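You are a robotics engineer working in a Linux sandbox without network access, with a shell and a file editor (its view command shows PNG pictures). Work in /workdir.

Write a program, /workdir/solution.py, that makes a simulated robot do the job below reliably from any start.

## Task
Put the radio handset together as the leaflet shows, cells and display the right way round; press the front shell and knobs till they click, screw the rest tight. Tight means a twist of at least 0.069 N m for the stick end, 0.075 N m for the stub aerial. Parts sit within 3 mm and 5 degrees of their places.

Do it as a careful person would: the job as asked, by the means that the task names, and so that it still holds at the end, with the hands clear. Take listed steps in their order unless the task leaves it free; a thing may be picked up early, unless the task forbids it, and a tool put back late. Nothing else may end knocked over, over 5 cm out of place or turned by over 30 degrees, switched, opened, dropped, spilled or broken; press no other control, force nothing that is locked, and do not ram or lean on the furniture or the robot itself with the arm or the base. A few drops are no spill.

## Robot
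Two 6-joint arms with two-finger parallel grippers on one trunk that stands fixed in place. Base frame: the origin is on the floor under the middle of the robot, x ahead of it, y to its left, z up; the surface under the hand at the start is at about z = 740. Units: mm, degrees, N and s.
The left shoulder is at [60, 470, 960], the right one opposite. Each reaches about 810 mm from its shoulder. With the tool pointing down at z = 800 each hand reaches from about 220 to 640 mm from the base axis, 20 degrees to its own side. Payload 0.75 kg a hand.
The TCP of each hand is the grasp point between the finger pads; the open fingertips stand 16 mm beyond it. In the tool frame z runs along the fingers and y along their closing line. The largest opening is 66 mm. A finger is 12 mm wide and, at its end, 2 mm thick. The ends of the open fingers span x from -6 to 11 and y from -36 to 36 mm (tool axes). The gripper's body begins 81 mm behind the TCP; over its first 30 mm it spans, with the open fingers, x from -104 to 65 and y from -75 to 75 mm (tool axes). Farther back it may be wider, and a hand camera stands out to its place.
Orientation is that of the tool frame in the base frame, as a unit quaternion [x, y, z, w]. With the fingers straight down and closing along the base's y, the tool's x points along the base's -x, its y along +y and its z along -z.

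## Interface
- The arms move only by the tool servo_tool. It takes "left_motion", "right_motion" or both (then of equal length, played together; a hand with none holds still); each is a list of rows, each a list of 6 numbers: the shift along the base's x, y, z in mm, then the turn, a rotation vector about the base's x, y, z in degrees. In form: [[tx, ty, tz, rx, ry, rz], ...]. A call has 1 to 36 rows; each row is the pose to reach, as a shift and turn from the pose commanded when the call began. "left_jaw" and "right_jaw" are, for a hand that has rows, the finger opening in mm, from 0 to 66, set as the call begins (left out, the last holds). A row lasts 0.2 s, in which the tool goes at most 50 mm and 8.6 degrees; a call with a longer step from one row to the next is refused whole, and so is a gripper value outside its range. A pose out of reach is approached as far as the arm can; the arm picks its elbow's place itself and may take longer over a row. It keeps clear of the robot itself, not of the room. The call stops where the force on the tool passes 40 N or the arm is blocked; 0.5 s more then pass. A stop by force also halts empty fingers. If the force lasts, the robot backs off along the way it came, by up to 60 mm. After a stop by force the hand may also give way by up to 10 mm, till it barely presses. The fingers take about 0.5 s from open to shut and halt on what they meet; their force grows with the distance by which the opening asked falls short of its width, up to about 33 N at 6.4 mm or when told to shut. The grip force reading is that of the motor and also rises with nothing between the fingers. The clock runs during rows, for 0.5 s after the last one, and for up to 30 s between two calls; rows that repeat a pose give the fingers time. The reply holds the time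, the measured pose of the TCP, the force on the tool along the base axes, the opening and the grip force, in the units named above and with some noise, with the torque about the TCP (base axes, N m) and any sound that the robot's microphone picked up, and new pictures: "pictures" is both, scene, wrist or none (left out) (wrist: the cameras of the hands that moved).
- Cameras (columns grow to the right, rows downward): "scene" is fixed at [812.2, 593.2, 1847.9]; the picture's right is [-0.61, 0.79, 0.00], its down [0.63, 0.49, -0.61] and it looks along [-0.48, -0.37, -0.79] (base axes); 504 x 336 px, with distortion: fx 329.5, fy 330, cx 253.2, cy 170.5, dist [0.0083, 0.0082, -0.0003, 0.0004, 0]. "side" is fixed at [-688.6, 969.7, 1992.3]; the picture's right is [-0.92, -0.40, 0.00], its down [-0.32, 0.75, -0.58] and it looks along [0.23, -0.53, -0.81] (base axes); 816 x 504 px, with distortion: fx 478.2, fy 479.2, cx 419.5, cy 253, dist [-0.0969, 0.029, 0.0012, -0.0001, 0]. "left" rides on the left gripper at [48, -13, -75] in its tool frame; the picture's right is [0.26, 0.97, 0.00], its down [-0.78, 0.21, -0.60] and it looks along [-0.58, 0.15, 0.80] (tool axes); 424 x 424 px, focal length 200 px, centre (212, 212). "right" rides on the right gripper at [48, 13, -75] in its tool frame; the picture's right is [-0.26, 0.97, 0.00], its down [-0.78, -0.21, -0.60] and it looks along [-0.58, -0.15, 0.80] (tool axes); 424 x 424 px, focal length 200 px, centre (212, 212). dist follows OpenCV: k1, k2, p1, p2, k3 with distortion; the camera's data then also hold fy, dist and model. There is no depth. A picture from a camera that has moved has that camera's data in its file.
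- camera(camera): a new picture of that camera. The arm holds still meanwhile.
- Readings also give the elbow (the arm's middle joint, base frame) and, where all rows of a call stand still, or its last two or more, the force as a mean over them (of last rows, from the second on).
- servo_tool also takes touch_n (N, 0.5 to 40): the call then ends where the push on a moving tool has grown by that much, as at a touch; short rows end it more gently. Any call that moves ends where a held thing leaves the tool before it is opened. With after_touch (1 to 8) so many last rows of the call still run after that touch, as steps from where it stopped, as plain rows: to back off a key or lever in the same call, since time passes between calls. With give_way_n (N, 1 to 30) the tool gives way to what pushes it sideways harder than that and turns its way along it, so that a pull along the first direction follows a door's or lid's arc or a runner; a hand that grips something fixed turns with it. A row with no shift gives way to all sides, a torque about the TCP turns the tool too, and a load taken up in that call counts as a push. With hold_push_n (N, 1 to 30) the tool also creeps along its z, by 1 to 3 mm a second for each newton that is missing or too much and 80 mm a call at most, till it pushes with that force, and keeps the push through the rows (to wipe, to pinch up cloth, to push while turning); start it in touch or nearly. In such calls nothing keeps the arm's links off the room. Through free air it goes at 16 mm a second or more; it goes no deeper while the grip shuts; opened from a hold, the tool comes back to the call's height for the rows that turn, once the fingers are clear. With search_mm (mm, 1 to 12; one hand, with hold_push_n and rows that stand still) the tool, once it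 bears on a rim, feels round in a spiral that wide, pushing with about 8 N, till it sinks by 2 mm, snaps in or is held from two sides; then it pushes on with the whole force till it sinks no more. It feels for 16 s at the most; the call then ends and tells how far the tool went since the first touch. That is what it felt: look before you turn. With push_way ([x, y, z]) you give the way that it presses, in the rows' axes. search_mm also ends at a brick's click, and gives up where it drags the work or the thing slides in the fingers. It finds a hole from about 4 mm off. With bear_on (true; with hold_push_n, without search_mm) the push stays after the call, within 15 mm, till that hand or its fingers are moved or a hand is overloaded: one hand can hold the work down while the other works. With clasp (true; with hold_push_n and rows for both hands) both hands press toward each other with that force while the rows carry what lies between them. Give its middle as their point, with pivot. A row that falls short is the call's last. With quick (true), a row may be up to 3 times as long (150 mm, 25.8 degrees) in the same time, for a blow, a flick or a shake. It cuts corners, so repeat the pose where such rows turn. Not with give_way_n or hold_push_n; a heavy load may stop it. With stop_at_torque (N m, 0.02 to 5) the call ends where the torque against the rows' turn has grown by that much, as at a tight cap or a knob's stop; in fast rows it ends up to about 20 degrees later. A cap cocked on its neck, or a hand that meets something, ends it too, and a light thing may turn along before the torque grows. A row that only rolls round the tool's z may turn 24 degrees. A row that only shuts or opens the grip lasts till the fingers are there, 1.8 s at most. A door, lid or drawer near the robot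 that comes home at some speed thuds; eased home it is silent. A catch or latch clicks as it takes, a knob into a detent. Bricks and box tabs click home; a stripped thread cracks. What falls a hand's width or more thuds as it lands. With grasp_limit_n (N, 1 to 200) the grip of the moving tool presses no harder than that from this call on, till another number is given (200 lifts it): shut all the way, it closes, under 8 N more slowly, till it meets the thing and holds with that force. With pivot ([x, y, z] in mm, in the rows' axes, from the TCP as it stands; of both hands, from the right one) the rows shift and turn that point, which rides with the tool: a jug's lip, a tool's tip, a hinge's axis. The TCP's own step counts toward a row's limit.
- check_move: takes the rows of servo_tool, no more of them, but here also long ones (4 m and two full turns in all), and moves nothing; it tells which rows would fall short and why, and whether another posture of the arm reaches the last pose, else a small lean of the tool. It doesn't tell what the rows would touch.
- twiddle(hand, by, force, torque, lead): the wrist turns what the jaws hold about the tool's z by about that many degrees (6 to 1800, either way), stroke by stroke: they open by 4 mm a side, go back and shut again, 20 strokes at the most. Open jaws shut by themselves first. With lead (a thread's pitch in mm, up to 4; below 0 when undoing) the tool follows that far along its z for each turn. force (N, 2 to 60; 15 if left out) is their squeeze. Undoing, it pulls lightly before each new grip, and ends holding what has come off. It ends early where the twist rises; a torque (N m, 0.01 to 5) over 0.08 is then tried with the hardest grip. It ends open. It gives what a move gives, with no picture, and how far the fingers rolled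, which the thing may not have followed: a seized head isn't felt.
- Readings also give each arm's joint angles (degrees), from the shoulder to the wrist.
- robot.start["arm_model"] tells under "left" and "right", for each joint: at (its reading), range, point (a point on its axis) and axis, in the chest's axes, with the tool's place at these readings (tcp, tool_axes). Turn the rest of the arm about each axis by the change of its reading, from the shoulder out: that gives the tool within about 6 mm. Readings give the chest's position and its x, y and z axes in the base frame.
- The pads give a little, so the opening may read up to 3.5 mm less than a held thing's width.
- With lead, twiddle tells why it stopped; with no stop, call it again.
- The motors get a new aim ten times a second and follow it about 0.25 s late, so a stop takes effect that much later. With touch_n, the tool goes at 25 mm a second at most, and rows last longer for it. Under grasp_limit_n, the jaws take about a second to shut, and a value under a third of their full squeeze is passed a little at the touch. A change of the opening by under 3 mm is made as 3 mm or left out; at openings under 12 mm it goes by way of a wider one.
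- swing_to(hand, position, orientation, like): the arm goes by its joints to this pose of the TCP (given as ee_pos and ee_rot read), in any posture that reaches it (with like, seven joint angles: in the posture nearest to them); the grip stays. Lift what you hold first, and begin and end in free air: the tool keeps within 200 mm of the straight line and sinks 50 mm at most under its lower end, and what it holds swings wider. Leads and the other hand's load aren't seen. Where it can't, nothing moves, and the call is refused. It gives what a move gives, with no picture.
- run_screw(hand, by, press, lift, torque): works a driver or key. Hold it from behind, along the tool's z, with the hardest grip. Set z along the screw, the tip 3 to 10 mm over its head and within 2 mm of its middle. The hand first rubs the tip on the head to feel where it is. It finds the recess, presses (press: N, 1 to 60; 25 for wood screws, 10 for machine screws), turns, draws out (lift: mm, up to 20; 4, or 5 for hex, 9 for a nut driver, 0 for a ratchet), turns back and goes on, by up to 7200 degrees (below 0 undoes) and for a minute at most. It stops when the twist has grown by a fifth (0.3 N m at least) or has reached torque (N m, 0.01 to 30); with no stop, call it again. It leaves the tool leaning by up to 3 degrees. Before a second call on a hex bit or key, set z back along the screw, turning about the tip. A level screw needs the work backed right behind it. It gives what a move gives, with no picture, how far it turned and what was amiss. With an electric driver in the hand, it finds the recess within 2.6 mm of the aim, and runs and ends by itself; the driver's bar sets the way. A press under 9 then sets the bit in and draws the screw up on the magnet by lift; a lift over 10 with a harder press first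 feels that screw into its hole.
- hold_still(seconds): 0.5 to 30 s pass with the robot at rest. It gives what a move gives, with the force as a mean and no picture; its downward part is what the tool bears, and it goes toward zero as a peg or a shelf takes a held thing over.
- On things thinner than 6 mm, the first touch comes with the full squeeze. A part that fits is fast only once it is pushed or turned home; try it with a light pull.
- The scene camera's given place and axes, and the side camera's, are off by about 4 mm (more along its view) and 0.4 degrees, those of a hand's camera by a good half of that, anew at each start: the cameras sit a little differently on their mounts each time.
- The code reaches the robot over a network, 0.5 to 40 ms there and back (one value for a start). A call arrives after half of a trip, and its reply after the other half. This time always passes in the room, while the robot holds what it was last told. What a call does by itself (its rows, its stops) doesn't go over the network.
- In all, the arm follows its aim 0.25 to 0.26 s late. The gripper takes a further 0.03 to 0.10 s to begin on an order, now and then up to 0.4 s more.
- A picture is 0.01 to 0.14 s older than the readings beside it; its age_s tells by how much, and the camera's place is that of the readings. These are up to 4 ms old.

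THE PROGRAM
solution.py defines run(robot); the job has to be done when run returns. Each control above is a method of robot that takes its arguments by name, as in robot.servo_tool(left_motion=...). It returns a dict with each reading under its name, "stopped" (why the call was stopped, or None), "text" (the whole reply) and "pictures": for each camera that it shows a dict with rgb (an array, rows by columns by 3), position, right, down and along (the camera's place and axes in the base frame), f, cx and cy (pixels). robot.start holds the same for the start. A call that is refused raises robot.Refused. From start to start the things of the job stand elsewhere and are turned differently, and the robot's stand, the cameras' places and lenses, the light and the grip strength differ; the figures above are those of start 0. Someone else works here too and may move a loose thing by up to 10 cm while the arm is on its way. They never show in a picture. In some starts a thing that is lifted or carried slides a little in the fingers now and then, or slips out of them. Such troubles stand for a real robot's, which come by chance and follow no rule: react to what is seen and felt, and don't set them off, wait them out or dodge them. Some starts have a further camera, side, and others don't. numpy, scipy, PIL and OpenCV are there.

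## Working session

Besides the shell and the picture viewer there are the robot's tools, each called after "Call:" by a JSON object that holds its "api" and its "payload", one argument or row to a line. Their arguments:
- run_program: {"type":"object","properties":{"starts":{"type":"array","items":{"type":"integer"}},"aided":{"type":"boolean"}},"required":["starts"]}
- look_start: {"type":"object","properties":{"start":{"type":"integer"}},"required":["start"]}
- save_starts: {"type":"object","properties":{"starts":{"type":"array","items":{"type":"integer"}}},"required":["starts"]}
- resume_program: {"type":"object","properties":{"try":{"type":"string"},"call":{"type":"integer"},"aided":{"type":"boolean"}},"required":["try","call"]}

Start 0 reads:
time_s: 0.0
left_ee_pos: [330.8, 374.7, 1033.7]
left_ee_rot: [0.0, 1.0, 0.002, -0.003]
left_contact_force: [0.1, 0.1, 0.2]
left_wrist_torque: [-0.01, 0.01, -0.02]
left_gripper_width: 66.0
left_gripper_force: 0.1
left_joint angles: [19.4, -12.9, 0.0, 109.1, 0.0, 84.3, 19.3]
left_elbow: [51.0, 473.0, 1266.0]
right_ee_pos: [352.1, -39.1, 994.4]
right_ee_rot: [-0.002, 1.0, -0.006, -0.004]
right_contact_force: [0.3, 0.4, 0.4]
right_wrist_torque: [0.01, 0.03, -0.01]
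right_gripper_width: 66.0
right_gripper_force: 0.1
right_joint angles: [55.9, 36.0, 0.0, 49.0, 0.0, 95.9, 55.7]
right_elbow: [186.0, -283.9, 1168.0]
chest position: [-0.1, -0.1, 959.8]
chest axes: [[1.0, 0.0004, 0.0], [-0.0004, 1.0, 0.0], [0.0, 0.0, 1.0]]
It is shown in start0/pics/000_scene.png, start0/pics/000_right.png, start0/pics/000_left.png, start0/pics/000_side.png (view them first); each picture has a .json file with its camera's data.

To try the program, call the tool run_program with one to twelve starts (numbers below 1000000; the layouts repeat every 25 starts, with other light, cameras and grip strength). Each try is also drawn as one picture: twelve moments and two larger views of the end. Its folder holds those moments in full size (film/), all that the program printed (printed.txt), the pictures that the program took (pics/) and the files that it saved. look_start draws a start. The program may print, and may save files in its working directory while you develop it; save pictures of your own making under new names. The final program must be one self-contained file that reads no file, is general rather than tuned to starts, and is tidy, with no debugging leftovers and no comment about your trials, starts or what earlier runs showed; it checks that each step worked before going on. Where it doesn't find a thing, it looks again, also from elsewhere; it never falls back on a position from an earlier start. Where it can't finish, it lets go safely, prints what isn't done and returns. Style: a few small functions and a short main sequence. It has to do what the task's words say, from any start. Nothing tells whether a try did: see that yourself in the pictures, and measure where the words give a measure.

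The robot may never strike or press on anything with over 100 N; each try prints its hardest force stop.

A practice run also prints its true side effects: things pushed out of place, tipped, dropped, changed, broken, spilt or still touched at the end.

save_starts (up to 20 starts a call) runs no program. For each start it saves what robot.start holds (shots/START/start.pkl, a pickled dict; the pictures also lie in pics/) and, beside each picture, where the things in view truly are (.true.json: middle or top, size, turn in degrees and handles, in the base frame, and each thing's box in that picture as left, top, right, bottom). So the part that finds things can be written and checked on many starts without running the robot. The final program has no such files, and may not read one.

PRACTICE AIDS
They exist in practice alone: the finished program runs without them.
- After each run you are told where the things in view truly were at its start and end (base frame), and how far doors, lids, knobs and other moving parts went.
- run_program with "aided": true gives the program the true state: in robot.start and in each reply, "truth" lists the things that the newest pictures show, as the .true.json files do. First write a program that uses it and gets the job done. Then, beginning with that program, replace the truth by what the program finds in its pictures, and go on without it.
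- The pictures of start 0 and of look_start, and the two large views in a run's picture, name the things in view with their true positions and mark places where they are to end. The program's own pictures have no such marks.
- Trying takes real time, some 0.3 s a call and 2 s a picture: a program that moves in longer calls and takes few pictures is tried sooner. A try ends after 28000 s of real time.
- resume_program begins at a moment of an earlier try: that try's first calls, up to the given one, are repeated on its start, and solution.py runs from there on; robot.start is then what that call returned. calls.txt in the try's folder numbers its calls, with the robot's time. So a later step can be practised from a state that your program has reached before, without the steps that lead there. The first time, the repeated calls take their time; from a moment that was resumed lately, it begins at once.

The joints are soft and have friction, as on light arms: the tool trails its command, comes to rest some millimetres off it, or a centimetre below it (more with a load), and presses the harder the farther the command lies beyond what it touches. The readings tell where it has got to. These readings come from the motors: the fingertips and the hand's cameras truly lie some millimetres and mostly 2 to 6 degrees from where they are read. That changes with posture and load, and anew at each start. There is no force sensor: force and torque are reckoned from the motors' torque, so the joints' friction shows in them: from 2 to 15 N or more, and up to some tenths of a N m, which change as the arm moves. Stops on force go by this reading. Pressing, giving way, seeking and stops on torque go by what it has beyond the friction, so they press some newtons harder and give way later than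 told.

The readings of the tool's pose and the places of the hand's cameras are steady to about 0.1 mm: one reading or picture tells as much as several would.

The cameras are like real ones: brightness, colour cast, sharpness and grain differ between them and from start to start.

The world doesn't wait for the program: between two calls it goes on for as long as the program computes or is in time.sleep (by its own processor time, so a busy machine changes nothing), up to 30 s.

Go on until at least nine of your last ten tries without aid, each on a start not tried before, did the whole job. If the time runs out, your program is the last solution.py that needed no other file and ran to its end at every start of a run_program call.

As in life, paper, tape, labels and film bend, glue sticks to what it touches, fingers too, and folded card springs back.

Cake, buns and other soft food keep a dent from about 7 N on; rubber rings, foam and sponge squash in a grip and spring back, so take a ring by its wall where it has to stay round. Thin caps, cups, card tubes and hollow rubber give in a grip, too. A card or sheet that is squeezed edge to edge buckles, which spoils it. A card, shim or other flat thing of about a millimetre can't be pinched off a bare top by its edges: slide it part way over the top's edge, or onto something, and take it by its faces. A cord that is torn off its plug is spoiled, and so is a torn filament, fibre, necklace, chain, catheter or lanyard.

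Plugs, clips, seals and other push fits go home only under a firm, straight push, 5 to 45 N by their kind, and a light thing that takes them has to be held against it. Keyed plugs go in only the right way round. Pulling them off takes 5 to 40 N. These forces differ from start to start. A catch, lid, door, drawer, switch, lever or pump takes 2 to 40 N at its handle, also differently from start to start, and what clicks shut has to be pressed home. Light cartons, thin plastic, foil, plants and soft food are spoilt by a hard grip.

```bash
cd /workdir; ls -laR . | head -50; cat start0/pics/*.json; nproc; free -g; python3 -V; pip list 2>/dev/null
```

```text
.:
total 16
drwxr-xr-x  4 agent agent 4096 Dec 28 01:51 .
drwxr-xr-x 22 root  root  4096 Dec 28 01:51 ..
drwxr-xr-x  2 agent agent 4096 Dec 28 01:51 pics
drwxr-xr-x  3 agent agent 4096 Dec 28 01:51 start0

./pics:
total 8
drwxr-xr-x 2 agent agent 4096 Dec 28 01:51 .
drwxr-xr-x 4 agent agent 4096 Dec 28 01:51 ..

./start0:
total 12
drwxr-xr-x 3 agent agent 4096 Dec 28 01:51 .
drwxr-xr-x 4 agent agent 4096 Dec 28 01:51 ..
drwxr-xr-x 2 agent agent 4096 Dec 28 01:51 pics

./start0/pics:
total 1528
drwxr-xr-x 2 agent agent   4096 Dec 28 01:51 .
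drwxr-xr-x 3 agent agent   4096 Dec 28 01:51 ..
-rw-r--r-- 1 agent agent    193 Jan  1  1970 000_left.json
-rw-r--r-- 1 agent agent 284434 Jan  1  1970 000_left.png
-rw-r--r-- 1 agent agent    198 Jan  1  1970 000_right.json
-rw-r--r-- 1 agent agent 310647 Jan  1  1970 000_right.png
-rw-r--r-- 1 agent agent    274 Jan  1  1970 000_scene.json
-rw-r--r-- 1 agent agent 291192 Jan  1  1970 000_scene.png
-rw-r--r-- 1 agent agent    275 Jan  1  1970 000_side.json
-rw-r--r-- 1 agent agent 643773 Jan  1  1970 000_side.png
{"position": [284.2, 361.7, 1108.9], "right": [-0.255, 0.9669, 0.0068], "down": [0.78, 0.2016, 0.5925], "along": [0.5716, 0.1564, -0.8055], "f": 200.4, "cx": 212.0, "cy": 212.0, "age_s": 0.027}{"position": [305.1, -24.8, 1069.1], "right": [0.2537, 0.9672, -0.0121], "down": [0.7808, -0.1974, 0.5927], "along": [0.5709, -0.1597, -0.8054], "f": 200.4, "cx": 212.0, "cy": 212.0, "age_s": 0.025}{"position": [812.2, 593.2, 1847.9], "right": [-0.6143, 0.7891, 0.0], "down": [0.6264, 0.4876, -0.6081], "along": [-0.4799, -0.3736, -0.7938], "f": 329.5, "cx": 253.2, "cy": 170.5, "fy": 330.0, "dist": [0.0083, 0.0082, -0.0003, 0.0004, 0], "model": "radial", "age_s": 0.114}{"position": [-688.6, 969.7, 1992.3], "right": [-0.9184, -0.3957, 0.0], "down": [-0.3221, 0.7475, -0.5809], "along": [0.2299, -0.5335, -0.814], "f": 478.2, "cx": 419.5, "cy": 253.0, "fy": 479.2, "dist": [-0.0969, 0.029, 0.0012, -0.0001, 0], "model": "radial", "age_s": 0.082}2
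               total        used        free      shared  buff/cache   available
Mem:               3           0           3           0           0           3
Swap:              0           0           0
Python 3.13.15
```

View /workdir/start0/pics/000_scene.png

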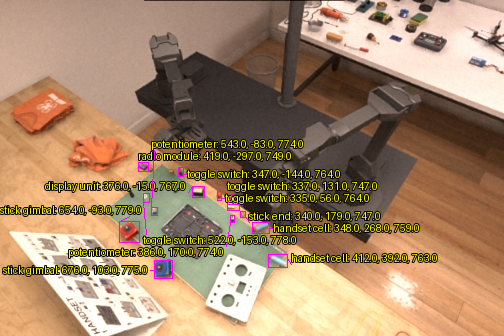

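View /workdir/start0/pics/000_right.png

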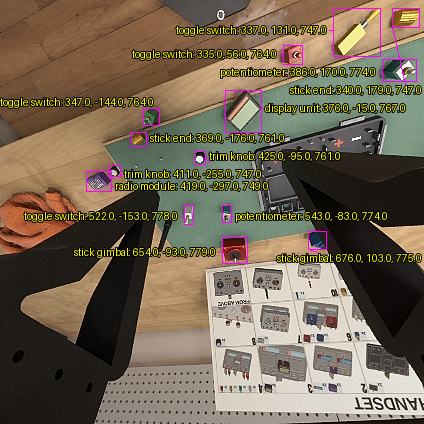

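View /workdir/start0/pics/000_left.png

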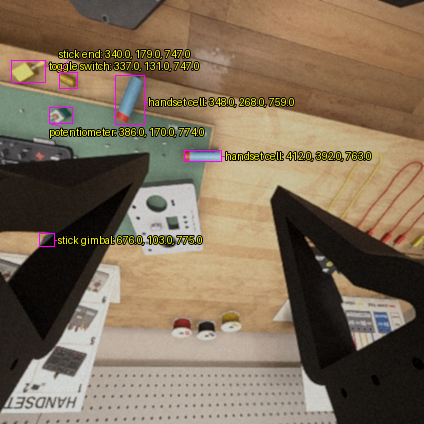

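View /workdir/start0/pics/000_side.png

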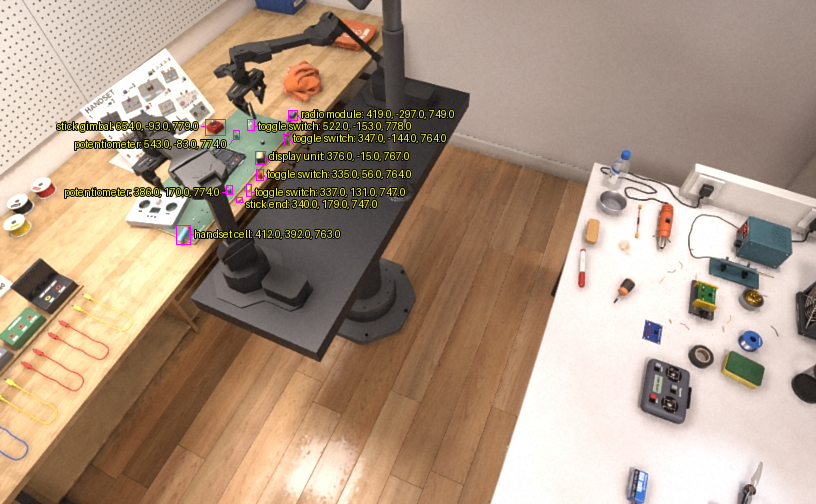

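Call:
{"api": "save_starts", "payload": {
  "starts": [0,1,2,3,4,5,6,7,8,9,10,11]
}}

```text
shots/0: start.pkl, pics/000_scene.true.json, pics/000_right.true.json, pics/000_left.true.json, pics/000_side.true.json
shots/1: start.pkl, pics/000_scene.true.json, pics/000_right.true.json, pics/000_left.true.json, pics/000_side.true.json
shots/2: start.pkl, pics/000_scene.true.json, pics/000_right.true.json, pics/000_left.true.json, pics/000_side.true.json
shots/3: start.pkl, pics/000_scene.true.json, pics/000_right.true.json, pics/000_left.true.json, pics/000_side.true.json
shots/4: start.pkl, pics/000_scene.true.json, pics/000_right.true.json, pics/000_left.true.json, pics/000_side.true.json
shots/5: start.pkl, pics/000_scene.true.json, pics/000_right.true.json, pics/000_left.true.json, pics/000_side.true.json
shots/6: start.pkl, pics/000_scene.true.json, pics/000_right.true.json, pics/000_left.true.json, pics/000_side.true.json
shots/7: start.pkl, pics/000_scene.true.json, pics/000_right.true.json, pics/000_left.true.json, pics/000_side.true.json
shots/8: start.pkl, pics/000_scene.true.json, pics/000_right.true.json, pics/000_left.true.json, pics/000_side.true.json
shots/9: start.pkl, pics/000_scene.true.json, pics/000_right.true.json, pics/000_left.true.json, pics/000_side.true.json
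shots/10: start.pkl, pics/000_scene.true.json, pics/000_right.true.json, pics/000_left.true.json, pics/000_side.true.json
shots/11: start.pkl, pics/000_scene.true.json, pics/000_right.true.json, pics/000_left.true.json, pics/000_side.true.json
```

```bash
cd /workdir; ls shots/0 shots/0/pics; python3 -c "
import json,pickle
for c in ['scene','right']:
    d=json.load(open(f'shots/0/pics/000_{c}.true.json'))
    print(type(d))
    for t in (d if isinstance(d,list) else d.items()): print(t)
s=pickle.load(open('shots/0/start.pkl','rb'))
for k,v in s.items():
    if k=='pictures':
        print({c:{a:(b.shape if hasattr(b,'shape') and a=='rgb' else b) for a,b in p.items()} for c,p in v.items()}['left'])
    else: print(k,v)
"; python3 -c "
import cv2,scipy,numpy,PIL; print(cv2.__version__,scipy.__version__,numpy.__version__,PIL.__version__)"; python3 -c "import matplotlib"; python3 -c "import torch"; python3 -c "import numba"; which gcc g++ cc clang
```

```text
shots/0:
pics
start.pkl

shots/0/pics:
000_left.json
000_left.png
000_left.true.json
000_right.json
000_right.png
000_right.true.json
000_scene.json
000_scene.png
000_scene.true.json
000_side.json
000_side.png
000_side.true.json
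<class 'dict'>
('time_s', 0.0)
('things', [{'name': 'handset cell', 'centre': [412.0, 392.0, 763.0], 'size': [65.0, 18.0, 18.0], 'yaw': -80.0, 'tilt': 22, 'foot_top_z': [751.0, 775.0], 'box': [268, 254, 287, 267]}, {'name': 'handset cell', 'centre': [348.0, 268.0, 759.0], 'size': [65.0, 18.0, 18.0], 'yaw': -20.0, 'tilt': 21, 'foot_top_z': [739.0, 779.0], 'box': [252, 222, 269, 233]}, {'name': 'radio module', 'centre': [419.0, -297.0, 749.0], 'size': [32.0, 24.0, 19.0], 'yaw': 97.0, 'tilt': 0, 'foot_top_z': [740.0, 759.0], 'box': [138, 162, 148, 171]}, {'name': 'display unit', 'centre': [376.0, -15.0, 767.0], 'size': [40.0, 28.0, 27.0], 'yaw': -57.0, 'tilt': 0, 'foot_top_z': [754.0, 781.0], 'box': [192, 186, 204, 197]}, {'name': 'toggle switch', 'centre': [335.0, 56.0, 764.0], 'size': [14.0, 14.0, 47.0], 'yaw': 92.0, 'tilt': 0, 'foot_top_z': [740.0, 787.0], 'box': [217, 191, 221, 200]}, {'name': 'toggle switch', 'centre': [337.0, 131.0, 747.0], 'size': [14.0, 14.0, 47.0], 'yaw': -147.0, 'tilt': 90, 'foot_top_z': [740.0, 754.0], 'box': [227, 204, 239, 210]}, {'name': 'toggle switch', 'centre': [347.0, -144.0, 764.0], 'size': [14.0, 14.0, 47.0], 'yaw': 133.0, 'tilt': 0, 'foot_top_z': [740.0, 787.0], 'box': [178, 167, 183, 176]}, {'name': 'toggle switch', 'centre': [522.0, -153.0, 778.0], 'size': [14.0, 14.0, 47.0], 'yaw': 70.0, 'tilt': 0, 'foot_top_z': [754.0, 801.0], 'box': [143, 193, 149, 202]}, {'name': 'potentiometer', 'centre': [386.0, 170.0, 774.0], 'size': [14.0, 14.0, 39.0], 'yaw': 128.0, 'tilt': 0, 'foot_top_z': [754.0, 793.0], 'box': [230, 215, 234, 222]}, {'name': 'stick gimbal', 'centre': [654.0, -93.0, 779.0], 'size': [50.0, 50.0, 49.0], 'yaw': 172.0, 'tilt': 0, 'foot_top_z': [754.0, 803.0], 'box': [119, 221, 139, 242]}, {'name': 'potentiometer', 'centre': [543.0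, -83.0, 774.0], 'size': [14.0, 14.0, 39.0], 'yaw': -120.0, 'tilt': 0, 'foot_top_z': [754.0, 793.0], 'box': [151, 207, 157, 215]}, {'name': 'stick gimbal', 'centre': [676.0, 103.0, 775.0], 'size': [50.0, 50.0, 49.0], 'yaw': 45.0, 'tilt': 18, 'foot_top_z': [740.0, 809.0], 'box': [154, 260, 172, 278]}, {'name': 'trim knob', 'centre': [425.0, -95.0, 761.0], 'size': [16.0, 16.0, 14.0], 'yaw': -6.0, 'tilt': 0, 'foot_top_z': [754.0, 768.0]}, {'name': 'stick end', 'centre': [369.0, -176.0, 761.0], 'size': [14.0, 14.0, 18.0], 'yaw': -165.0, 'tilt': 90, 'foot_top_z': [753.0, 769.0]}, {'name': 'trim knob', 'centre': [411.0, -255.0, 747.0], 'size': [16.0, 16.0, 14.0], 'yaw': -178.0, 'tilt': 0, 'foot_top_z': [740.0, 754.0]}, {'name': 'stick end', 'centre': [340.0, 179.0, 747.0], 'size': [14.0, 14.0, 18.0], 'yaw': 165.0, 'tilt': 90, 'foot_top_z': [739.0, 755.0], 'box': [240, 211, 245, 217]}])
<class 'dict'>
('time_s', 0.0)
('things', [{'name': 'handset cell', 'centre': [412.0, 392.0, 763.0], 'size': [65.0, 18.0, 18.0], 'yaw': -80.0, 'tilt': 22, 'foot_top_z': [751.0, 775.0]}, {'name': 'handset cell', 'centre': [348.0, 268.0, 759.0], 'size': [65.0, 18.0, 18.0], 'yaw': -20.0, 'tilt': 21, 'foot_top_z': [739.0, 779.0]}, {'name': 'radio module', 'centre': [419.0, -297.0, 749.0], 'size': [32.0, 24.0, 19.0], 'yaw': 97.0, 'tilt': 0, 'foot_top_z': [740.0, 759.0], 'box': [86, 171, 111, 191]}, {'name': 'display unit', 'centre': [376.0, -15.0, 767.0], 'size': [40.0, 28.0, 27.0], 'yaw': -57.0, 'tilt': 0, 'foot_top_z': [754.0, 781.0], 'box': [225, 90, 261, 132]}, {'name': 'toggle switch', 'centre': [335.0, 56.0, 764.0], 'size': [14.0, 14.0, 47.0], 'yaw': 92.0, 'tilt': 0, 'foot_top_z': [740.0, 787.0], 'box': [283, 45, 302, 64]}, {'name': 'toggle switch', 'centre': [337.0, 131.0, 747.0], 'size': [14.0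, 14.0, 47.0], 'yaw': -147.0, 'tilt': 90, 'foot_top_z': [740.0, 754.0], 'box': [333, 8, 380, 56]}, {'name': 'toggle switch', 'centre': [347.0, -144.0, 764.0], 'size': [14.0, 14.0, 47.0], 'yaw': 133.0, 'tilt': 0, 'foot_top_z': [740.0, 787.0], 'box': [143, 108, 159, 125]}, {'name': 'toggle switch', 'centre': [522.0, -153.0, 778.0], 'size': [14.0, 14.0, 47.0], 'yaw': 70.0, 'tilt': 0, 'foot_top_z': [754.0, 801.0], 'box': [184, 205, 193, 224]}, {'name': 'potentiometer', 'centre': [386.0, 170.0, 774.0], 'size': [14.0, 14.0, 39.0], 'yaw': 128.0, 'tilt': 0, 'foot_top_z': [754.0, 793.0], 'box': [382, 59, 416, 81]}, {'name': 'stick gimbal', 'centre': [654.0, -93.0, 779.0], 'size': [50.0, 50.0, 49.0], 'yaw': 172.0, 'tilt': 0, 'foot_top_z': [754.0, 803.0], 'box': [222, 237, 247, 263]}, {'name': 'potentiometer', 'centre': [543.0, -83.0, 774.0], 'size': [14.0, 14.0, 39.0], 'yaw': -120.0, 'tilt': 0, 'foot_top_z': [754.0, 793.0], 'box': [222, 205, 231, 222]}, {'name': 'stick gimbal', 'centre': [676.0, 103.0, 775.0], 'size': [50.0, 50.0, 49.0], 'yaw': 45.0, 'tilt': 18, 'foot_top_z': [740.0, 809.0], 'box': [308, 231, 326, 249]}, {'name': 'trim knob', 'centre': [425.0, -95.0, 761.0], 'size': [16.0, 16.0, 14.0], 'yaw': -6.0, 'tilt': 0, 'foot_top_z': [754.0, 768.0], 'box': [195, 151, 205, 164]}, {'name': 'stick end', 'centre': [369.0, -176.0, 761.0], 'size': [14.0, 14.0, 18.0], 'yaw': -165.0, 'tilt': 90, 'foot_top_z': [753.0, 769.0], 'box': [131, 132, 146, 146]}, {'name': 'trim knob', 'centre': [411.0, -255.0, 747.0], 'size': [16.0, 16.0, 14.0], 'yaw': -178.0, 'tilt': 0, 'foot_top_z': [740.0, 754.0], 'box': [109, 165, 120, 176]}, {'name': 'stick end', 'centre': [340.0, 179.0, 747.0], 'size': [14.0, 14.0, 18.0], 'yaw': 165.0, 'tilt': 90, 'foot_top_z': [739.0, 755.0], 'box': [392, 8, 419, 27]}])
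stopped None
text time_s: 0.0
left_ee_pos: [330.8, 374.7, 1033.7]
left_ee_rot: [0.0, 1.0, 0.002, -0.003]
left_contact_force: [0.1, 0.1, 0.2]
left_wrist_torque: [-0.01, 0.01, -0.02]
left_gripper_width: 66.0
left_gripper_force: 0.1
left_joint angles: [19.4, -12.9, 0.0, 109.1, 0.0, 84.3, 19.3]
left_elbow: [51.0, 473.0, 1266.0]
right_ee_pos: [352.1, -39.1, 994.4]
right_ee_rot: [-0.002, 1.0, -0.006, -0.004]
right_contact_force: [0.3, 0.4, 0.4]
right_wrist_torque: [0.01, 0.03, -0.01]
right_gripper_width: 66.0
right_gripper_force: 0.1
right_joint angles: [55.9, 36.0, 0.0, 49.0, 0.0, 95.9, 55.7]
right_elbow: [186.0, -283.9, 1168.0]
chest position: [-0.1, -0.1, 959.8]
chest axes: [[1.0, 0.0004, 0.0], [-0.0004, 1.0, 0.0], [0.0, 0.0, 1.0]]
time_s 0.0
left_ee_pos [330.8, 374.7, 1033.7]
left_ee_rot [0.0, 1.0, 0.002, -0.003]
left_contact_force [0.1, 0.1, 0.2]
left_wrist_torque [-0.01, 0.01, -0.02]
left_gripper_width 66.0
left_gripper_force 0.1
left_joint angles [19.4, -12.9, 0.0, 109.1, 0.0, 84.3, 19.3]
left_elbow [51.0, 473.0, 1266.0]
right_ee_pos [352.1, -39.1, 994.4]
right_ee_rot [-0.002, 1.0, -0.006, -0.004]
right_contact_force [0.3, 0.4, 0.4]
right_wrist_torque [0.01, 0.03, -0.01]
right_gripper_width 66.0
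right_gripper_force 0.1
right_joint angles [55.9, 36.0, 0.0, 49.0, 0.0, 95.9, 55.7]
right_elbow [186.0, -283.9, 1168.0]
chest position [-0.1, -0.1, 959.8]
chest axes [[1.0, 0.0004, 0.0], [-0.0004, 1.0, 0.0], [0.0, 0.0, 1.0]]
{'position': array([ 284.2,  361.7, 1108.9]), 'right': array([-0.255 ,  0.9669,  0.0068]), 'down': array([0.78  , 0.2016, 0.5925]), 'along': array([ 0.5716,  0.1564, -0.8055]), 'f': 200.4, 'cx': 212.0, 'cy': 212.0, 'age_s': 0.027, 'rgb': (424, 424, 3)}
arm_model {'left': {'at': [19.42, -12.93, 0.01, 109.13, -0.01, 84.31, 19.32], 'range': [[-175.0, 175.0], [-104.0, 70.0], [0.0, 0.0], [2.0, 178.0], [-175.0, 175.0], [-105.0, 126.0], [-175.0, 175.0]], 'point': [[60.0, 470.0, -48.0], [60.0, 470.0, 0.0], [60.0, 470.0, 0.0], [51.5, 473.0, 305.7], [239.0, 406.9, 284.1], [332.7, 373.8, 273.3], [331.8, 374.2, 168.6]], 'axis': [[0.0, 0.0, -1.0], [0.3325, 0.9431, 0.0], [0.0, 0.0, 0.0], [0.3325, 0.9431, 0.0], [-0.9376, 0.3306, 0.1081], [0.3325, 0.9431, 0.0003], [0.0084, -0.0032, 1.0]], 'slides': [False, False, False, False, False, False, False], 'tcp': [331.1, 374.5, 73.6], 'tool_axes': [[-1.0, 0.0009, 0.0076], [0.0009, 1.0, 0.0032], [-0.0076, 0.0032, -1.0]]}, 'right': {'at': [55.87, 35.98, 0.0, 48.96, 0.04, 95.94, 55.68], 'range': [[-175.0, 175.0], [-104.0, 70.0], [0.0, 0.0], [2.0, 178.0], [-175.0, 175.0], [-105.0, 126.0], [-175.0, 175.0]], 'point': [[60.0, -470.0, -48.1], [60.0, -470.0, 0.0], [60.0, -470.0, 0.0], [185.9, -284.2, 207.8], [297.7, -119.3, 225.4], [353.6, -36.9, 234.2], [352.7, -38.1, 129.5]], 'axis': [[0.0, 0.0, 1.0], [-0.8277, 0.5611, 0.0], [0.0, 0.0, 0.0], [-0.8277, 0.5611, 0.0], [0.5589, 0.8245, 0.0881], [-0.8278, 0.5611, 0.0007], [-0.0093, -0.0123, -0.9999]], 'slides': [False, False, False, False, False, False, False], 'tcp': [351.9, -39.3, 34.5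], 'tool_axes': [[-1.0, -0.0024, 0.0085], [-0.0025, 0.9999, -0.0123], [-0.0085, -0.0123, -0.9999]]}}
4.12.0 1.16.1 2.3.5 12.3.0Traceback (most recent call last):
  File "<string>", line 1, in <module>
    import matplotlib
ModuleNotFoundError: No module named 'matplotlib'
Traceback (most recent call last):
  File "<string>", line 1, in <module>
    import torch
ModuleNotFoundError: No module named 'torch'
Traceback (most recent call last):
  File "<string>", line 1, in <module>
    import numba
ModuleNotFoundError: No module named 'numba'
which: no gcc in (/usr/local/sbin:/usr/local/bin:/usr/sbin:/usr/bin:/sbin:/bin)
which: no g++ in (/usr/local/sbin:/usr/local/bin:/usr/sbin:/usr/bin:/sbin:/bin)
which: no cc in (/usr/local/sbin:/usr/local/bin:/usr/sbin:/usr/bin:/sbin:/bin)
which: no clang in (/usr/local/sbin:/usr/local/bin:/usr/sbin:/usr/bin:/sbin:/bin)
```

```bash
cd /workdir; mkdir -p v tools; cat > tools/up.py <<'E'
import sys,cv2
# up.py src dst scale [x0 y0 x1 y1] [rot180]
a=sys.argv
im=cv2.imread(a[1]); s=float(a[3])
if len(a)>7: x0,y0,x1,y1=map(int,a[4:8]); im=im[y0:y1,x0:x1]
if a[-1]=='r': im=im[::-1,::-1]
cv2.imwrite(a[2],cv2.resize(im,None,fx=s,fy=s,interpolation=cv2.INTER_CUBIC))
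E
python3 tools/up.py shots/0/pics/000_right.png v/a.png 4 200 250 424 424 r; python3 tools/up.py shots/0/pics/000_scene.png v/b.png 3 0 130 330 336
```

```text
(no output)
```

View /workdir/v/a.png

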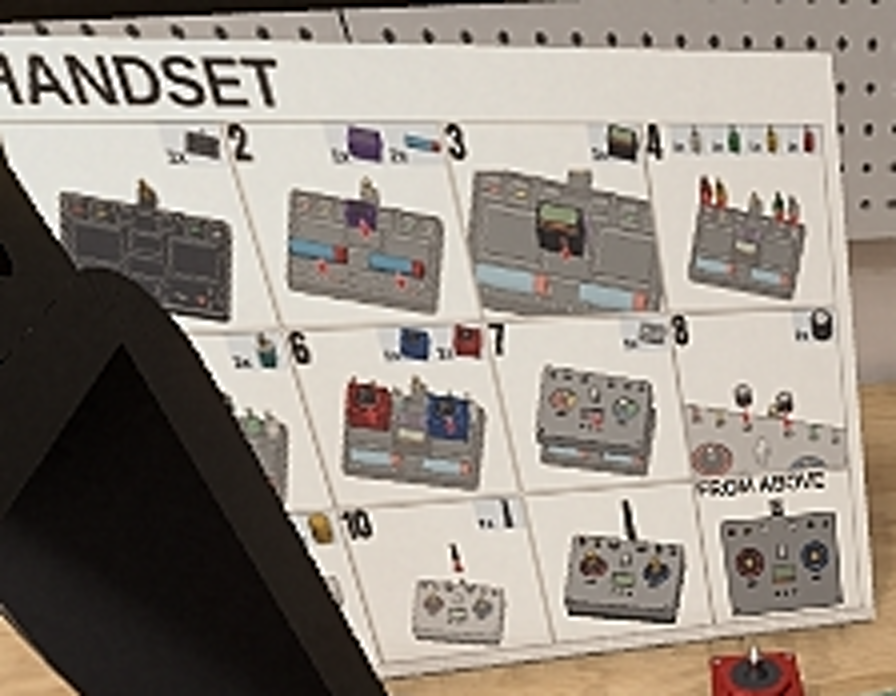

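View /workdir/v/b.png

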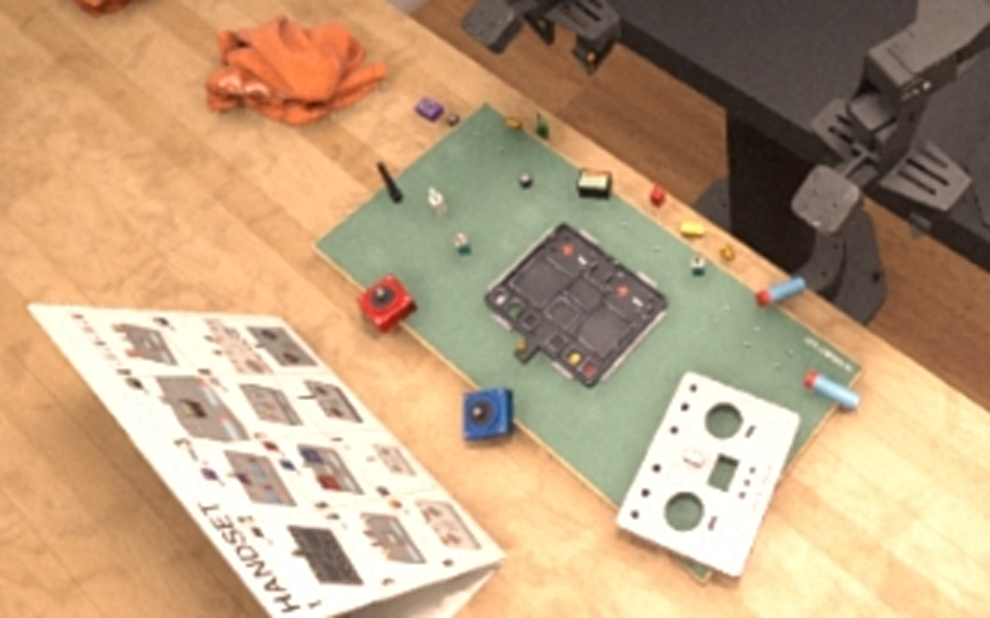

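```bash
cd /workdir; cat > tools/lst.py <<'E'
import json,sys,glob,pickle
for s in sys.argv[1:]:
    seen={}
    for f in sorted(glob.glob(f'shots/{s}/pics/*.true.json')):
        for t in json.load(open(f))['things']:
            seen[(t['name'],tuple(t.get('centre',t.get('top',[0]))))]=t
    print('==',s)
    print('; '.join(f"{t['name'][:9]} {list(map(int,k[1]))} y{t['yaw']:.0f} t{t.get('tilt')}" for k,t in sorted(seen.items())))
E
python3 tools/lst.py 1 2 3 4; python3 - <<'E'
import cv2,numpy as np
ims=[cv2.imread(f'/workdir/shots/{s}/pics/000_scene.png') for s in range(1,10)]
print([i.shape for i in ims])
ims=[cv2.resize(i,(600,400)) for i in ims]
cv2.imwrite('/workdir/v/a.png',np.vstack([np.hstack(ims[i*3:i*3+3]) for i in range(3)]))
E
```

```text
== 1
display u [575, -181, 767] y68 t0; handset c [422, 314, 763] y-143 t0; handset c [439, 157, 763] y157 t0; potentiom [396, -109, 760] y-171 t0; potentiom [621, -341, 747] y34 t90; radio mod [401, 31, 759] y54 t37; stick end [443, 74, 761] y-54 t90; stick end [541, -130, 761] y-44 t90; stick gim [729, -158, 774] y20 t19; stick gim [740, -263, 772] y-141 t14; toggle sw [370, -262, 747] y-72 t90; toggle sw [533, -249, 778] y-111 t0; toggle sw [636, -240, 778] y-71 t0; toggle sw [678, -289, 778] y95 t0; trim knob [460, -209, 761] y-90 t0; trim knob [472, -279, 761] y114 t0
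== 2
display u [534, -277, 754] y161 t90; handset c [316, 293, 763] y-126 t0; handset c [383, 492, 749] y-31 t172; handset f [537, 335, 773] y103 t0; potentiom [391, -294, 760] y147 t0; potentiom [427, 208, 774] y94 t0; radio mod [316, -56, 763] y-101 t0; stick end [293, 51, 749] y166 t180; stick end [369, 346, 761] y20 t90; stick gim [551, -130, 779] y52 t0; stick gim [603, 54, 779] y85 t0; stub aeri [495, -210, 794] y-90 t0; toggle sw [282, 6, 764] y135 t0; toggle sw [334, 142, 778] y81 t0; toggle sw [419, -75, 778] y-21 t0; toggle sw [496, -149, 778] y176 t0
== 3
display u [567, -338, 767] y-9 t0; handset c [332, 119, 763] y112 t0; handset c [348, 296, 763] y143 t0; potentiom [348, -395, 760] y-135 t0; potentiom [350, -132, 774] y-54 t0; radio mod [292, -321, 756] y-13 t29; stick end [290, -7, 747] y-120 t90; stick end [488, -127, 761] y89 t90; stick gim [598, -122, 779] y5 t0; stick gim [629, -196, 774] y-158 t19; toggle sw [292, -170, 764] y-137 t0; toggle sw [394, 150, 778] y-82 t0; toggle sw [425, -170, 778] y-76 t0; toggle sw [471, -207, 778] y92 t0; trim knob [360, -306, 761] y-90 t0; trim knob [360, -259, 761] y-90 t0
== 4
display u [575, -318, 753] y85 t0; handset c [322, 287, 749] y118 t135; handset c [370, 226, 763] y147 t0; potentiom [339, -252, 747] y152 t90; potentiom [373, -117, 774] y65 t0; radio mod [529, -316, 749] y-3 t0; stick end [330, -314, 747] y-144 t90; stick end [519, -103, 761] y76 t90; stick gim [673, -84, 775] y-145 t21; stick gim [681, 50, 772] y1 t22; toggle sw [346, -58, 764] y25 t0; toggle sw [386, -24, 778] y60 t0; toggle sw [418, 117, 778] y-36 t0; toggle sw [656, -327, 747] y-171 t90; trim knob [410, -209, 761] y-90 t0; trim knob [414, -276, 761] y-102 t0
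[(336, 504, 3), (336, 504, 3), (336, 504, 3), (336, 504, 3), (336, 504, 3), (336, 504, 3), (336, 504, 3), (336, 504, 3), (336, 504, 3)]
```

View /workdir/v/a.png

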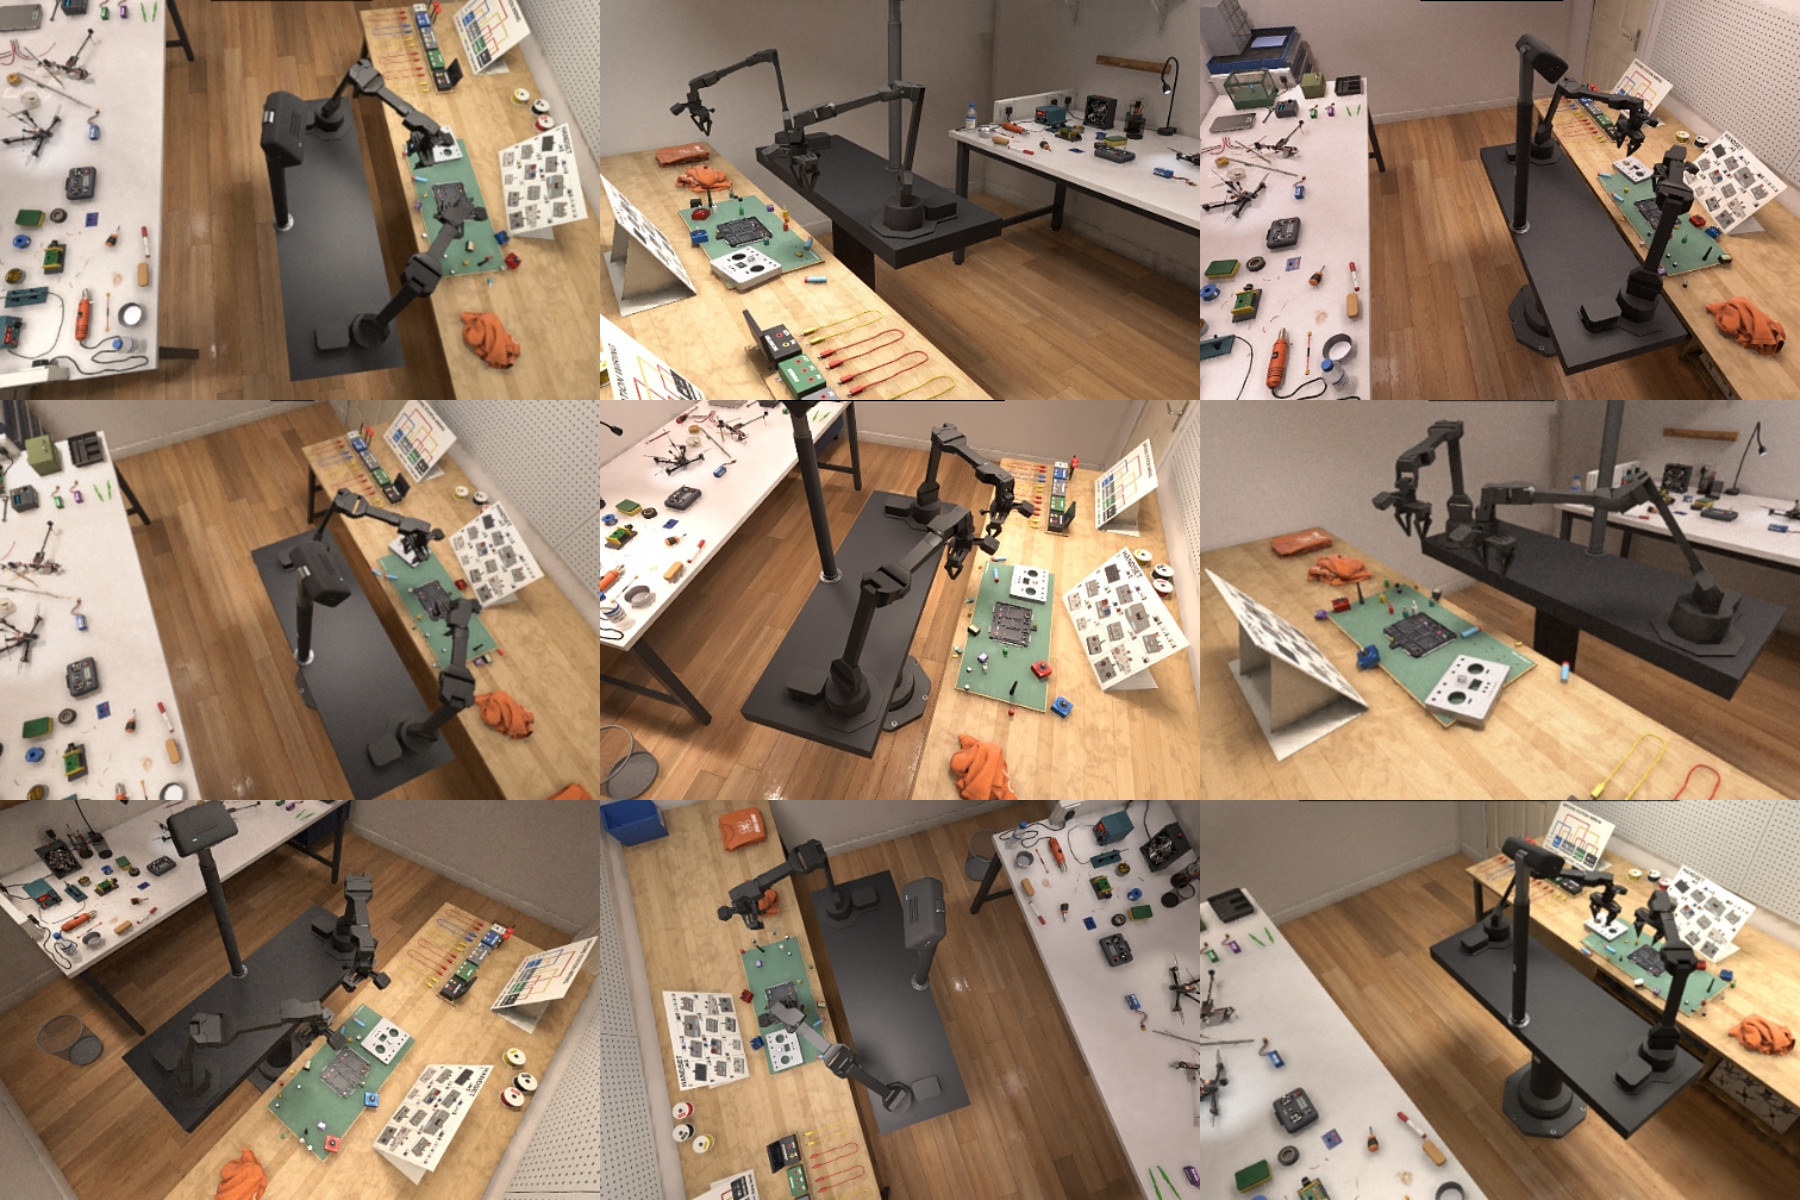

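Call:
{"api": "save_starts", "payload": {
  "starts": [12,13,14,15,16,17,18,19,20,21,22,23,24,25,26,50]
}}

```text
shots/12: start.pkl, pics/000_scene.true.json, pics/000_right.true.json, pics/000_left.true.json, pics/000_side.true.json
shots/13: start.pkl, pics/000_scene.true.json, pics/000_right.true.json, pics/000_left.true.json, pics/000_side.true.json
shots/14: start.pkl, pics/000_scene.true.json, pics/000_right.true.json, pics/000_left.true.json, pics/000_side.true.json
shots/15: start.pkl, pics/000_scene.true.json, pics/000_right.true.json, pics/000_left.true.json, pics/000_side.true.json
shots/16: start.pkl, pics/000_scene.true.json, pics/000_right.true.json, pics/000_left.true.json, pics/000_side.true.json
shots/17: start.pkl, pics/000_scene.true.json, pics/000_right.true.json, pics/000_left.true.json, pics/000_side.true.json
shots/18: start.pkl, pics/000_scene.true.json, pics/000_right.true.json, pics/000_left.true.json, pics/000_side.true.json
shots/19: start.pkl, pics/000_scene.true.json, pics/000_right.true.json, pics/000_left.true.json, pics/000_side.true.json
shots/20: start.pkl, pics/000_scene.true.json, pics/000_right.true.json, pics/000_left.true.json, pics/000_side.true.json
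shots/21: start.pkl, pics/000_scene.true.json, pics/000_right.true.json, pics/000_left.true.json, pics/000_side.true.json
shots/22: start.pkl, pics/000_scene.true.json, pics/000_right.true.json, pics/000_left.true.json, pics/000_side.true.json
shots/23: start.pkl, pics/000_scene.true.json, pics/000_right.true.json, pics/000_left.true.json, pics/000_side.true.json
shots/24: start.pkl, pics/000_scene.true.json, pics/000_right.true.json, pics/000_left.true.json, pics/000_side.true.json
shots/25: start.pkl, pics/000_scene.true.json, pics/000_right.true.json, pics/000_left.true.json, pics/000_side.true.json
shots/26: start.pkl, pics/000_scene.true.json, pics/000_right.true.json, pics/000_left.true.json, pics/000_side.true.json
shots/50: start.pkl, pics/000_scene.true.json, pics/000_right.true.json, pics/000_left.true.json, pics/000_side.true.json
```

Call:
{"api": "look_start", "payload": {
  "start": 2
}}

```text
time_s: 0.0
left_ee_pos: [337.7, 353.4, 989.4]
left_ee_rot: [0.001, 1.0, 0.002, -0.003]
left_contact_force: [-0.4, 0.1, -0.1]
left_wrist_torque: [0.01, -0.04, 0.0]
left_gripper_width: 66.1
left_gripper_force: 0.1
left_joint angles: [22.8, -8.8, 0.0, 113.6, 0.0, 75.7, 22.7]
left_elbow: [71.9, 465.1, 1266.0]
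right_ee_pos: [396.1, -601.6, 948.0]
right_ee_rot: [0.0, 1.0, 0.007, -0.017]
right_contact_force: [-0.4, 0.4, -0.1]
right_wrist_torque: [-0.01, -0.01, 0.02]
right_gripper_width: 66.1
right_gripper_force: 0.0
right_joint angles: [-21.4, 5.4, 0.0, 105.1, 0.0, 71.7, -21.4]
right_elbow: [142.1, -501.9, 1252.9]
chest position: [0.2, 0.1, 960.1]
chest axes: [[1.0, 0.0, 0.0], [0.0, 1.0, 0.0], [0.0, 0.0, 1.0]]
pictures: runs/003_start2/pics/000_scene.png, runs/003_start2/pics/000_right.png, runs/003_start2/pics/000_left.png, runs/003_start2/pics/000_side.png
```

```bash
cd /workdir; cat > tools/stat.py <<'E'
import json,sys,glob,pickle,collections
import numpy as np
S=collections.defaultdict(list)
for s in range(25):
    seen={}
    for f in sorted(glob.glob(f'shots/{s}/pics/*.true.json')):
        for t in json.load(open(f))['things']:
            seen[(t['name'],tuple(t.get('centre',t.get('top',[0]))))]=t
    for k,t in seen.items(): S[t['name']].append((s,t))
for n,l in S.items():
    c=np.array([t['centre'] for s,t in l])
    print(n,l[0][1]['size'],len(l),c.min(0),c.max(0), set(k for s,t in l for k in t)-{'name','centre','size','yaw','tilt','foot_top_z','box'})
    print('   ',' '.join(f"{s}:{t.get('tilt')}/{t['centre'][2]:.0f}" for s,t in l if t.get('tilt')), ' | upright', sum(1 for s,t in l if not t.get('tilt')))
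E
python3 tools/stat.py; python3 tools/lst.py 0 25 50 1 26
```

```text
handset cell [65.0, 18.0, 18.0] 50 [303. -14. 749.] [506. 492. 763.] set()
    0:22/763 0:21/759 2:172/749 4:135/749 5:90/749 5:19/763 6:158/749 6:154/763 9:158/749 10:112/749 11:123/756 16:68/749 22:77/763 23:90/749 23:23/761  | upright 35
radio module [32.0, 24.0, 19.0] 25 [ 291. -477.  749.] [673.  31. 763.] set()
    1:37/759 3:29/756 6:36/758 13:31/757 15:30/758 17:23/756 18:33/757 19:90/752 24:39/759  | upright 16
display unit [40.0, 28.0, 27.0] 25 [ 285. -445.  753.] [608. 100. 767.] set()
    2:90/754 6:18/760 8:21/760 9:23/762 10:22/761 16:32/762  | upright 19
toggle switch [14.0, 14.0, 47.0] 99 [ 273. -486.  747.] [715. 150. 778.] set()
    0:90/747 1:90/747 4:90/747 13:90/747  | upright 95
potentiometer [14.0, 14.0, 39.0] 49 [ 278. -494.  747.] [688. 208. 774.] set()
    1:90/747 4:90/747 5:90/747 5:90/747 10:90/747 15:90/747  | upright 43
stick gimbal [50.0, 50.0, 49.0] 50 [ 551. -427.  765.] [748. 151. 779.] set()
    0:18/775 1:14/772 1:19/774 3:19/774 4:22/772 4:21/775 6:22/775 8:18/775 8:19/773 10:16/772 10:29/774 11:17/774 12:21/773 14:12/772 15:20/773 16:23/775 17:21/773 17:24/774 20:19/772 21:19/775 21:20/772 23:18/772 24:20/775  | upright 27
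trim knob [16.0, 16.0, 14.0] 45 [ 345. -465.  747.] [472. -95. 761.] set()
    19:90/748 22:90/748  | upright 43
stick end [14.0, 14.0, 18.0] 47 [ 273. -419.  747.] [570. 346. 761.] set()
    0:90/761 0:90/747 1:90/761 1:90/761 2:180/749 2:90/761 3:90/761 3:90/747 4:90/761 4:90/747 5:90/747 6:90/747 6:90/747 7:180/749 7:90/761 8:90/761 8:90/761 9:90/761 9:90/761 10:90/747 10:90/747 11:90/761 11:90/747 12:90/761 12:90/747 13:90/761 13:90/761 14:90/747 14:90/747 15:90/761 15:90/761 16:90/761 16:90/747 18:90/747 18:90/747 19:90/761 19:90/761 20:90/761 20:90/761 21:90/761 21:90/761 22:90/747 22:90/761 23:90/761 23:90/761 24:90/747  | upright 1
handset front shell [180.0, 140.0, 38.0] 5 [505. 202. 773.] [605. 335. 773.] set()
      | upright 5
stub aerial [15.0, 15.0, 81.0] 5 [ 495. -360.  794.] [ 595. -210.  794.] set()
      | upright 5
== 0
display u [376, -15, 767] y-57 t0; handset c [348, 268, 759] y-20 t21; handset c [412, 392, 763] y-80 t22; potentiom [386, 170, 774] y128 t0; potentiom [543, -83, 774] y-120 t0; radio mod [419, -297, 749] y97 t0; stick end [340, 179, 747] y165 t90; stick end [369, -176, 761] y-165 t90; stick gim [654, -93, 779] y172 t0; stick gim [676, 103, 775] y45 t18; toggle sw [335, 56, 764] y92 t0; toggle sw [337, 131, 747] y-147 t90; toggle sw [347, -144, 764] y133 t0; toggle sw [522, -153, 778] y70 t0; trim knob [411, -255, 747] y-178 t0; trim knob [425, -95, 761] y-6 t0
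== 25
display u [376, -15, 767] y-57 t0; handset c [348, 268, 759] y-20 t21; handset c [412, 392, 763] y-80 t22; potentiom [386, 170, 774] y128 t0; potentiom [543, -83, 774] y-121 t0; radio mod [419, -297, 749] y97 t0; stick end [340, 179, 747] y165 t90; stick end [369, -176, 761] y-165 t90; stick gim [654, -93, 779] y172 t0; stick gim [676, 103, 775] y45 t18; toggle sw [335, 56, 764] y92 t0; toggle sw [337, 131, 747] y-147 t90; toggle sw [347, -144, 764] y133 t0; toggle sw [522, -153, 778] y70 t0; trim knob [411, -255, 747] y-178 t0; trim knob [425, -95, 761] y-7 t0
== 50
display u [376, -15, 767] y-57 t0; handset c [348, 268, 759] y-20 t21; handset c [412, 392, 763] y-80 t22; potentiom [386, 170, 774] y128 t0; potentiom [543, -83, 774] y-121 t0; radio mod [419, -297, 749] y97 t0; stick end [340, 179, 747] y165 t90; stick end [369, -176, 761] y-165 t90; stick gim [654, -93, 779] y172 t0; stick gim [676, 103, 775] y45 t18; toggle sw [335, 56, 764] y92 t0; toggle sw [337, 131, 747] y-147 t90; toggle sw [347, -144, 764] y133 t0; toggle sw [522, -153, 778] y70 t0; trim knob [411, -255, 747] y-178 t0; trim knob [425, -95, 761] y-7 t0
== 1
display u [575, -181, 767] y68 t0; handset c [422, 314, 763] y-143 t0; handset c [439, 157, 763] y157 t0; potentiom [396, -109, 760] y-171 t0; potentiom [621, -341, 747] y34 t90; radio mod [401, 31, 759] y54 t37; stick end [443, 74, 761] y-54 t90; stick end [541, -130, 761] y-44 t90; stick gim [729, -158, 774] y20 t19; stick gim [740, -263, 772] y-141 t14; toggle sw [370, -262, 747] y-72 t90; toggle sw [533, -249, 778] y-111 t0; toggle sw [636, -240, 778] y-71 t0; toggle sw [678, -289, 778] y95 t0; trim knob [460, -209, 761] y-90 t0; trim knob [472, -279, 761] y114 t0
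== 26
display u [575, -181, 767] y68 t0; handset b [572, 30, 771] y-90 t0; handset c [422, 314, 763] y-144 t0; handset c [439, 157, 763] y157 t0; handset f [586, 324, 773] y-85 t0; potentiom [396, -109, 760] y-171 t0; potentiom [621, -341, 747] y34 t90; radio mod [402, 31, 759] y54 t37; stick end [443, 74, 761] y-54 t90; stick gim [729, -158, 774] y20 t19; stick gim [740, -263, 772] y-141 t14; stub aeri [595, -260, 794] y-90 t0; toggle sw [370, -262, 747] y-72 t90; toggle sw [533, -249, 778] y-111 t0; toggle sw [636, -240, 778] y-71 t0; toggle sw [678, -289, 778] y95 t0
```

```bash
cd /workdir; cat > solution.py <<'E'
import numpy as np, os, sys, time, pickle
from scipy.spatial.transform import Rotation as Rot
DOWN=np.diag([-1.,1,-1])
def rv(v): return Rot.from_rotvec(np.asarray(v,float),degrees=True).as_matrix()
class B:
    def __init__(s,robot): s.r=robot; s.last=robot.start; s.log=[]
    def pose(s,h): return np.array(s.last[h+'_ee_pos']),Rot.from_quat(s.last[h+'_ee_rot']).as_matrix()
    def go(s,h,p,R,pic=None,**k):
        p0,R0=s.pose(h); d=np.array(p)-p0; w=Rot.from_matrix(R@R0.T).as_rotvec(degrees=True)
        n=int(max(1,np.ceil(np.linalg.norm(d)/30),np.ceil(np.linalg.norm(w)/7)))
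        rows=[[*map(float,d*(i+1)/n),*map(float,w*(i+1)/n)] for i in range(n)]
        rows+=[rows[-1]]
        if pic: k['pictures']=pic
        t=time.time()
        s.last=s.r.servo_tool(**{h+'_motion':rows},**k)
        p1,R1=s.pose(h)
        print(h,n,'err',(p1-p).round(1),Rot.from_matrix(R1@R.T).as_rotvec(degrees=True).round(1),s.last[h+'_contact_force'],s.last['stopped'],round(time.time()-t,2))
        s.log.append(s.last)
def run(robot):
    print(os.getcwd(),os.listdir('.'),os.path.exists('/workdir/tools'))
    b=B(robot)
    for t in robot.start['truth']: print(t)
    b.go('left',[330,450,1030],DOWN)
    for p,R in [([560,0,1000],rv([0,-20,0])@DOWN),([660,-80,980],rv([0,-20,0])@DOWN),([680,0,960],rv([0,-20,0])@DOWN),([660,80,980],rv([0,-20,0])@DOWN),([700,-60,900],rv([0,-10,0])@DOWN),([700,60,900],rv([0,-10,0])@DOWN),
       ([500,50,900],DOWN),([500,50,850],DOWN),([500,50,900],rv([0,30,0])@DOWN),([500,50,850],rv([0,30,0])@DOWN)]:
        b.go('right',p,R,'wrist')
    print(b.last['text'])
    for t in b.last['truth']: print(t)
    pickle.dump(b.log,open('log.pkl','wb'))
E
```

```text
(no output)
```

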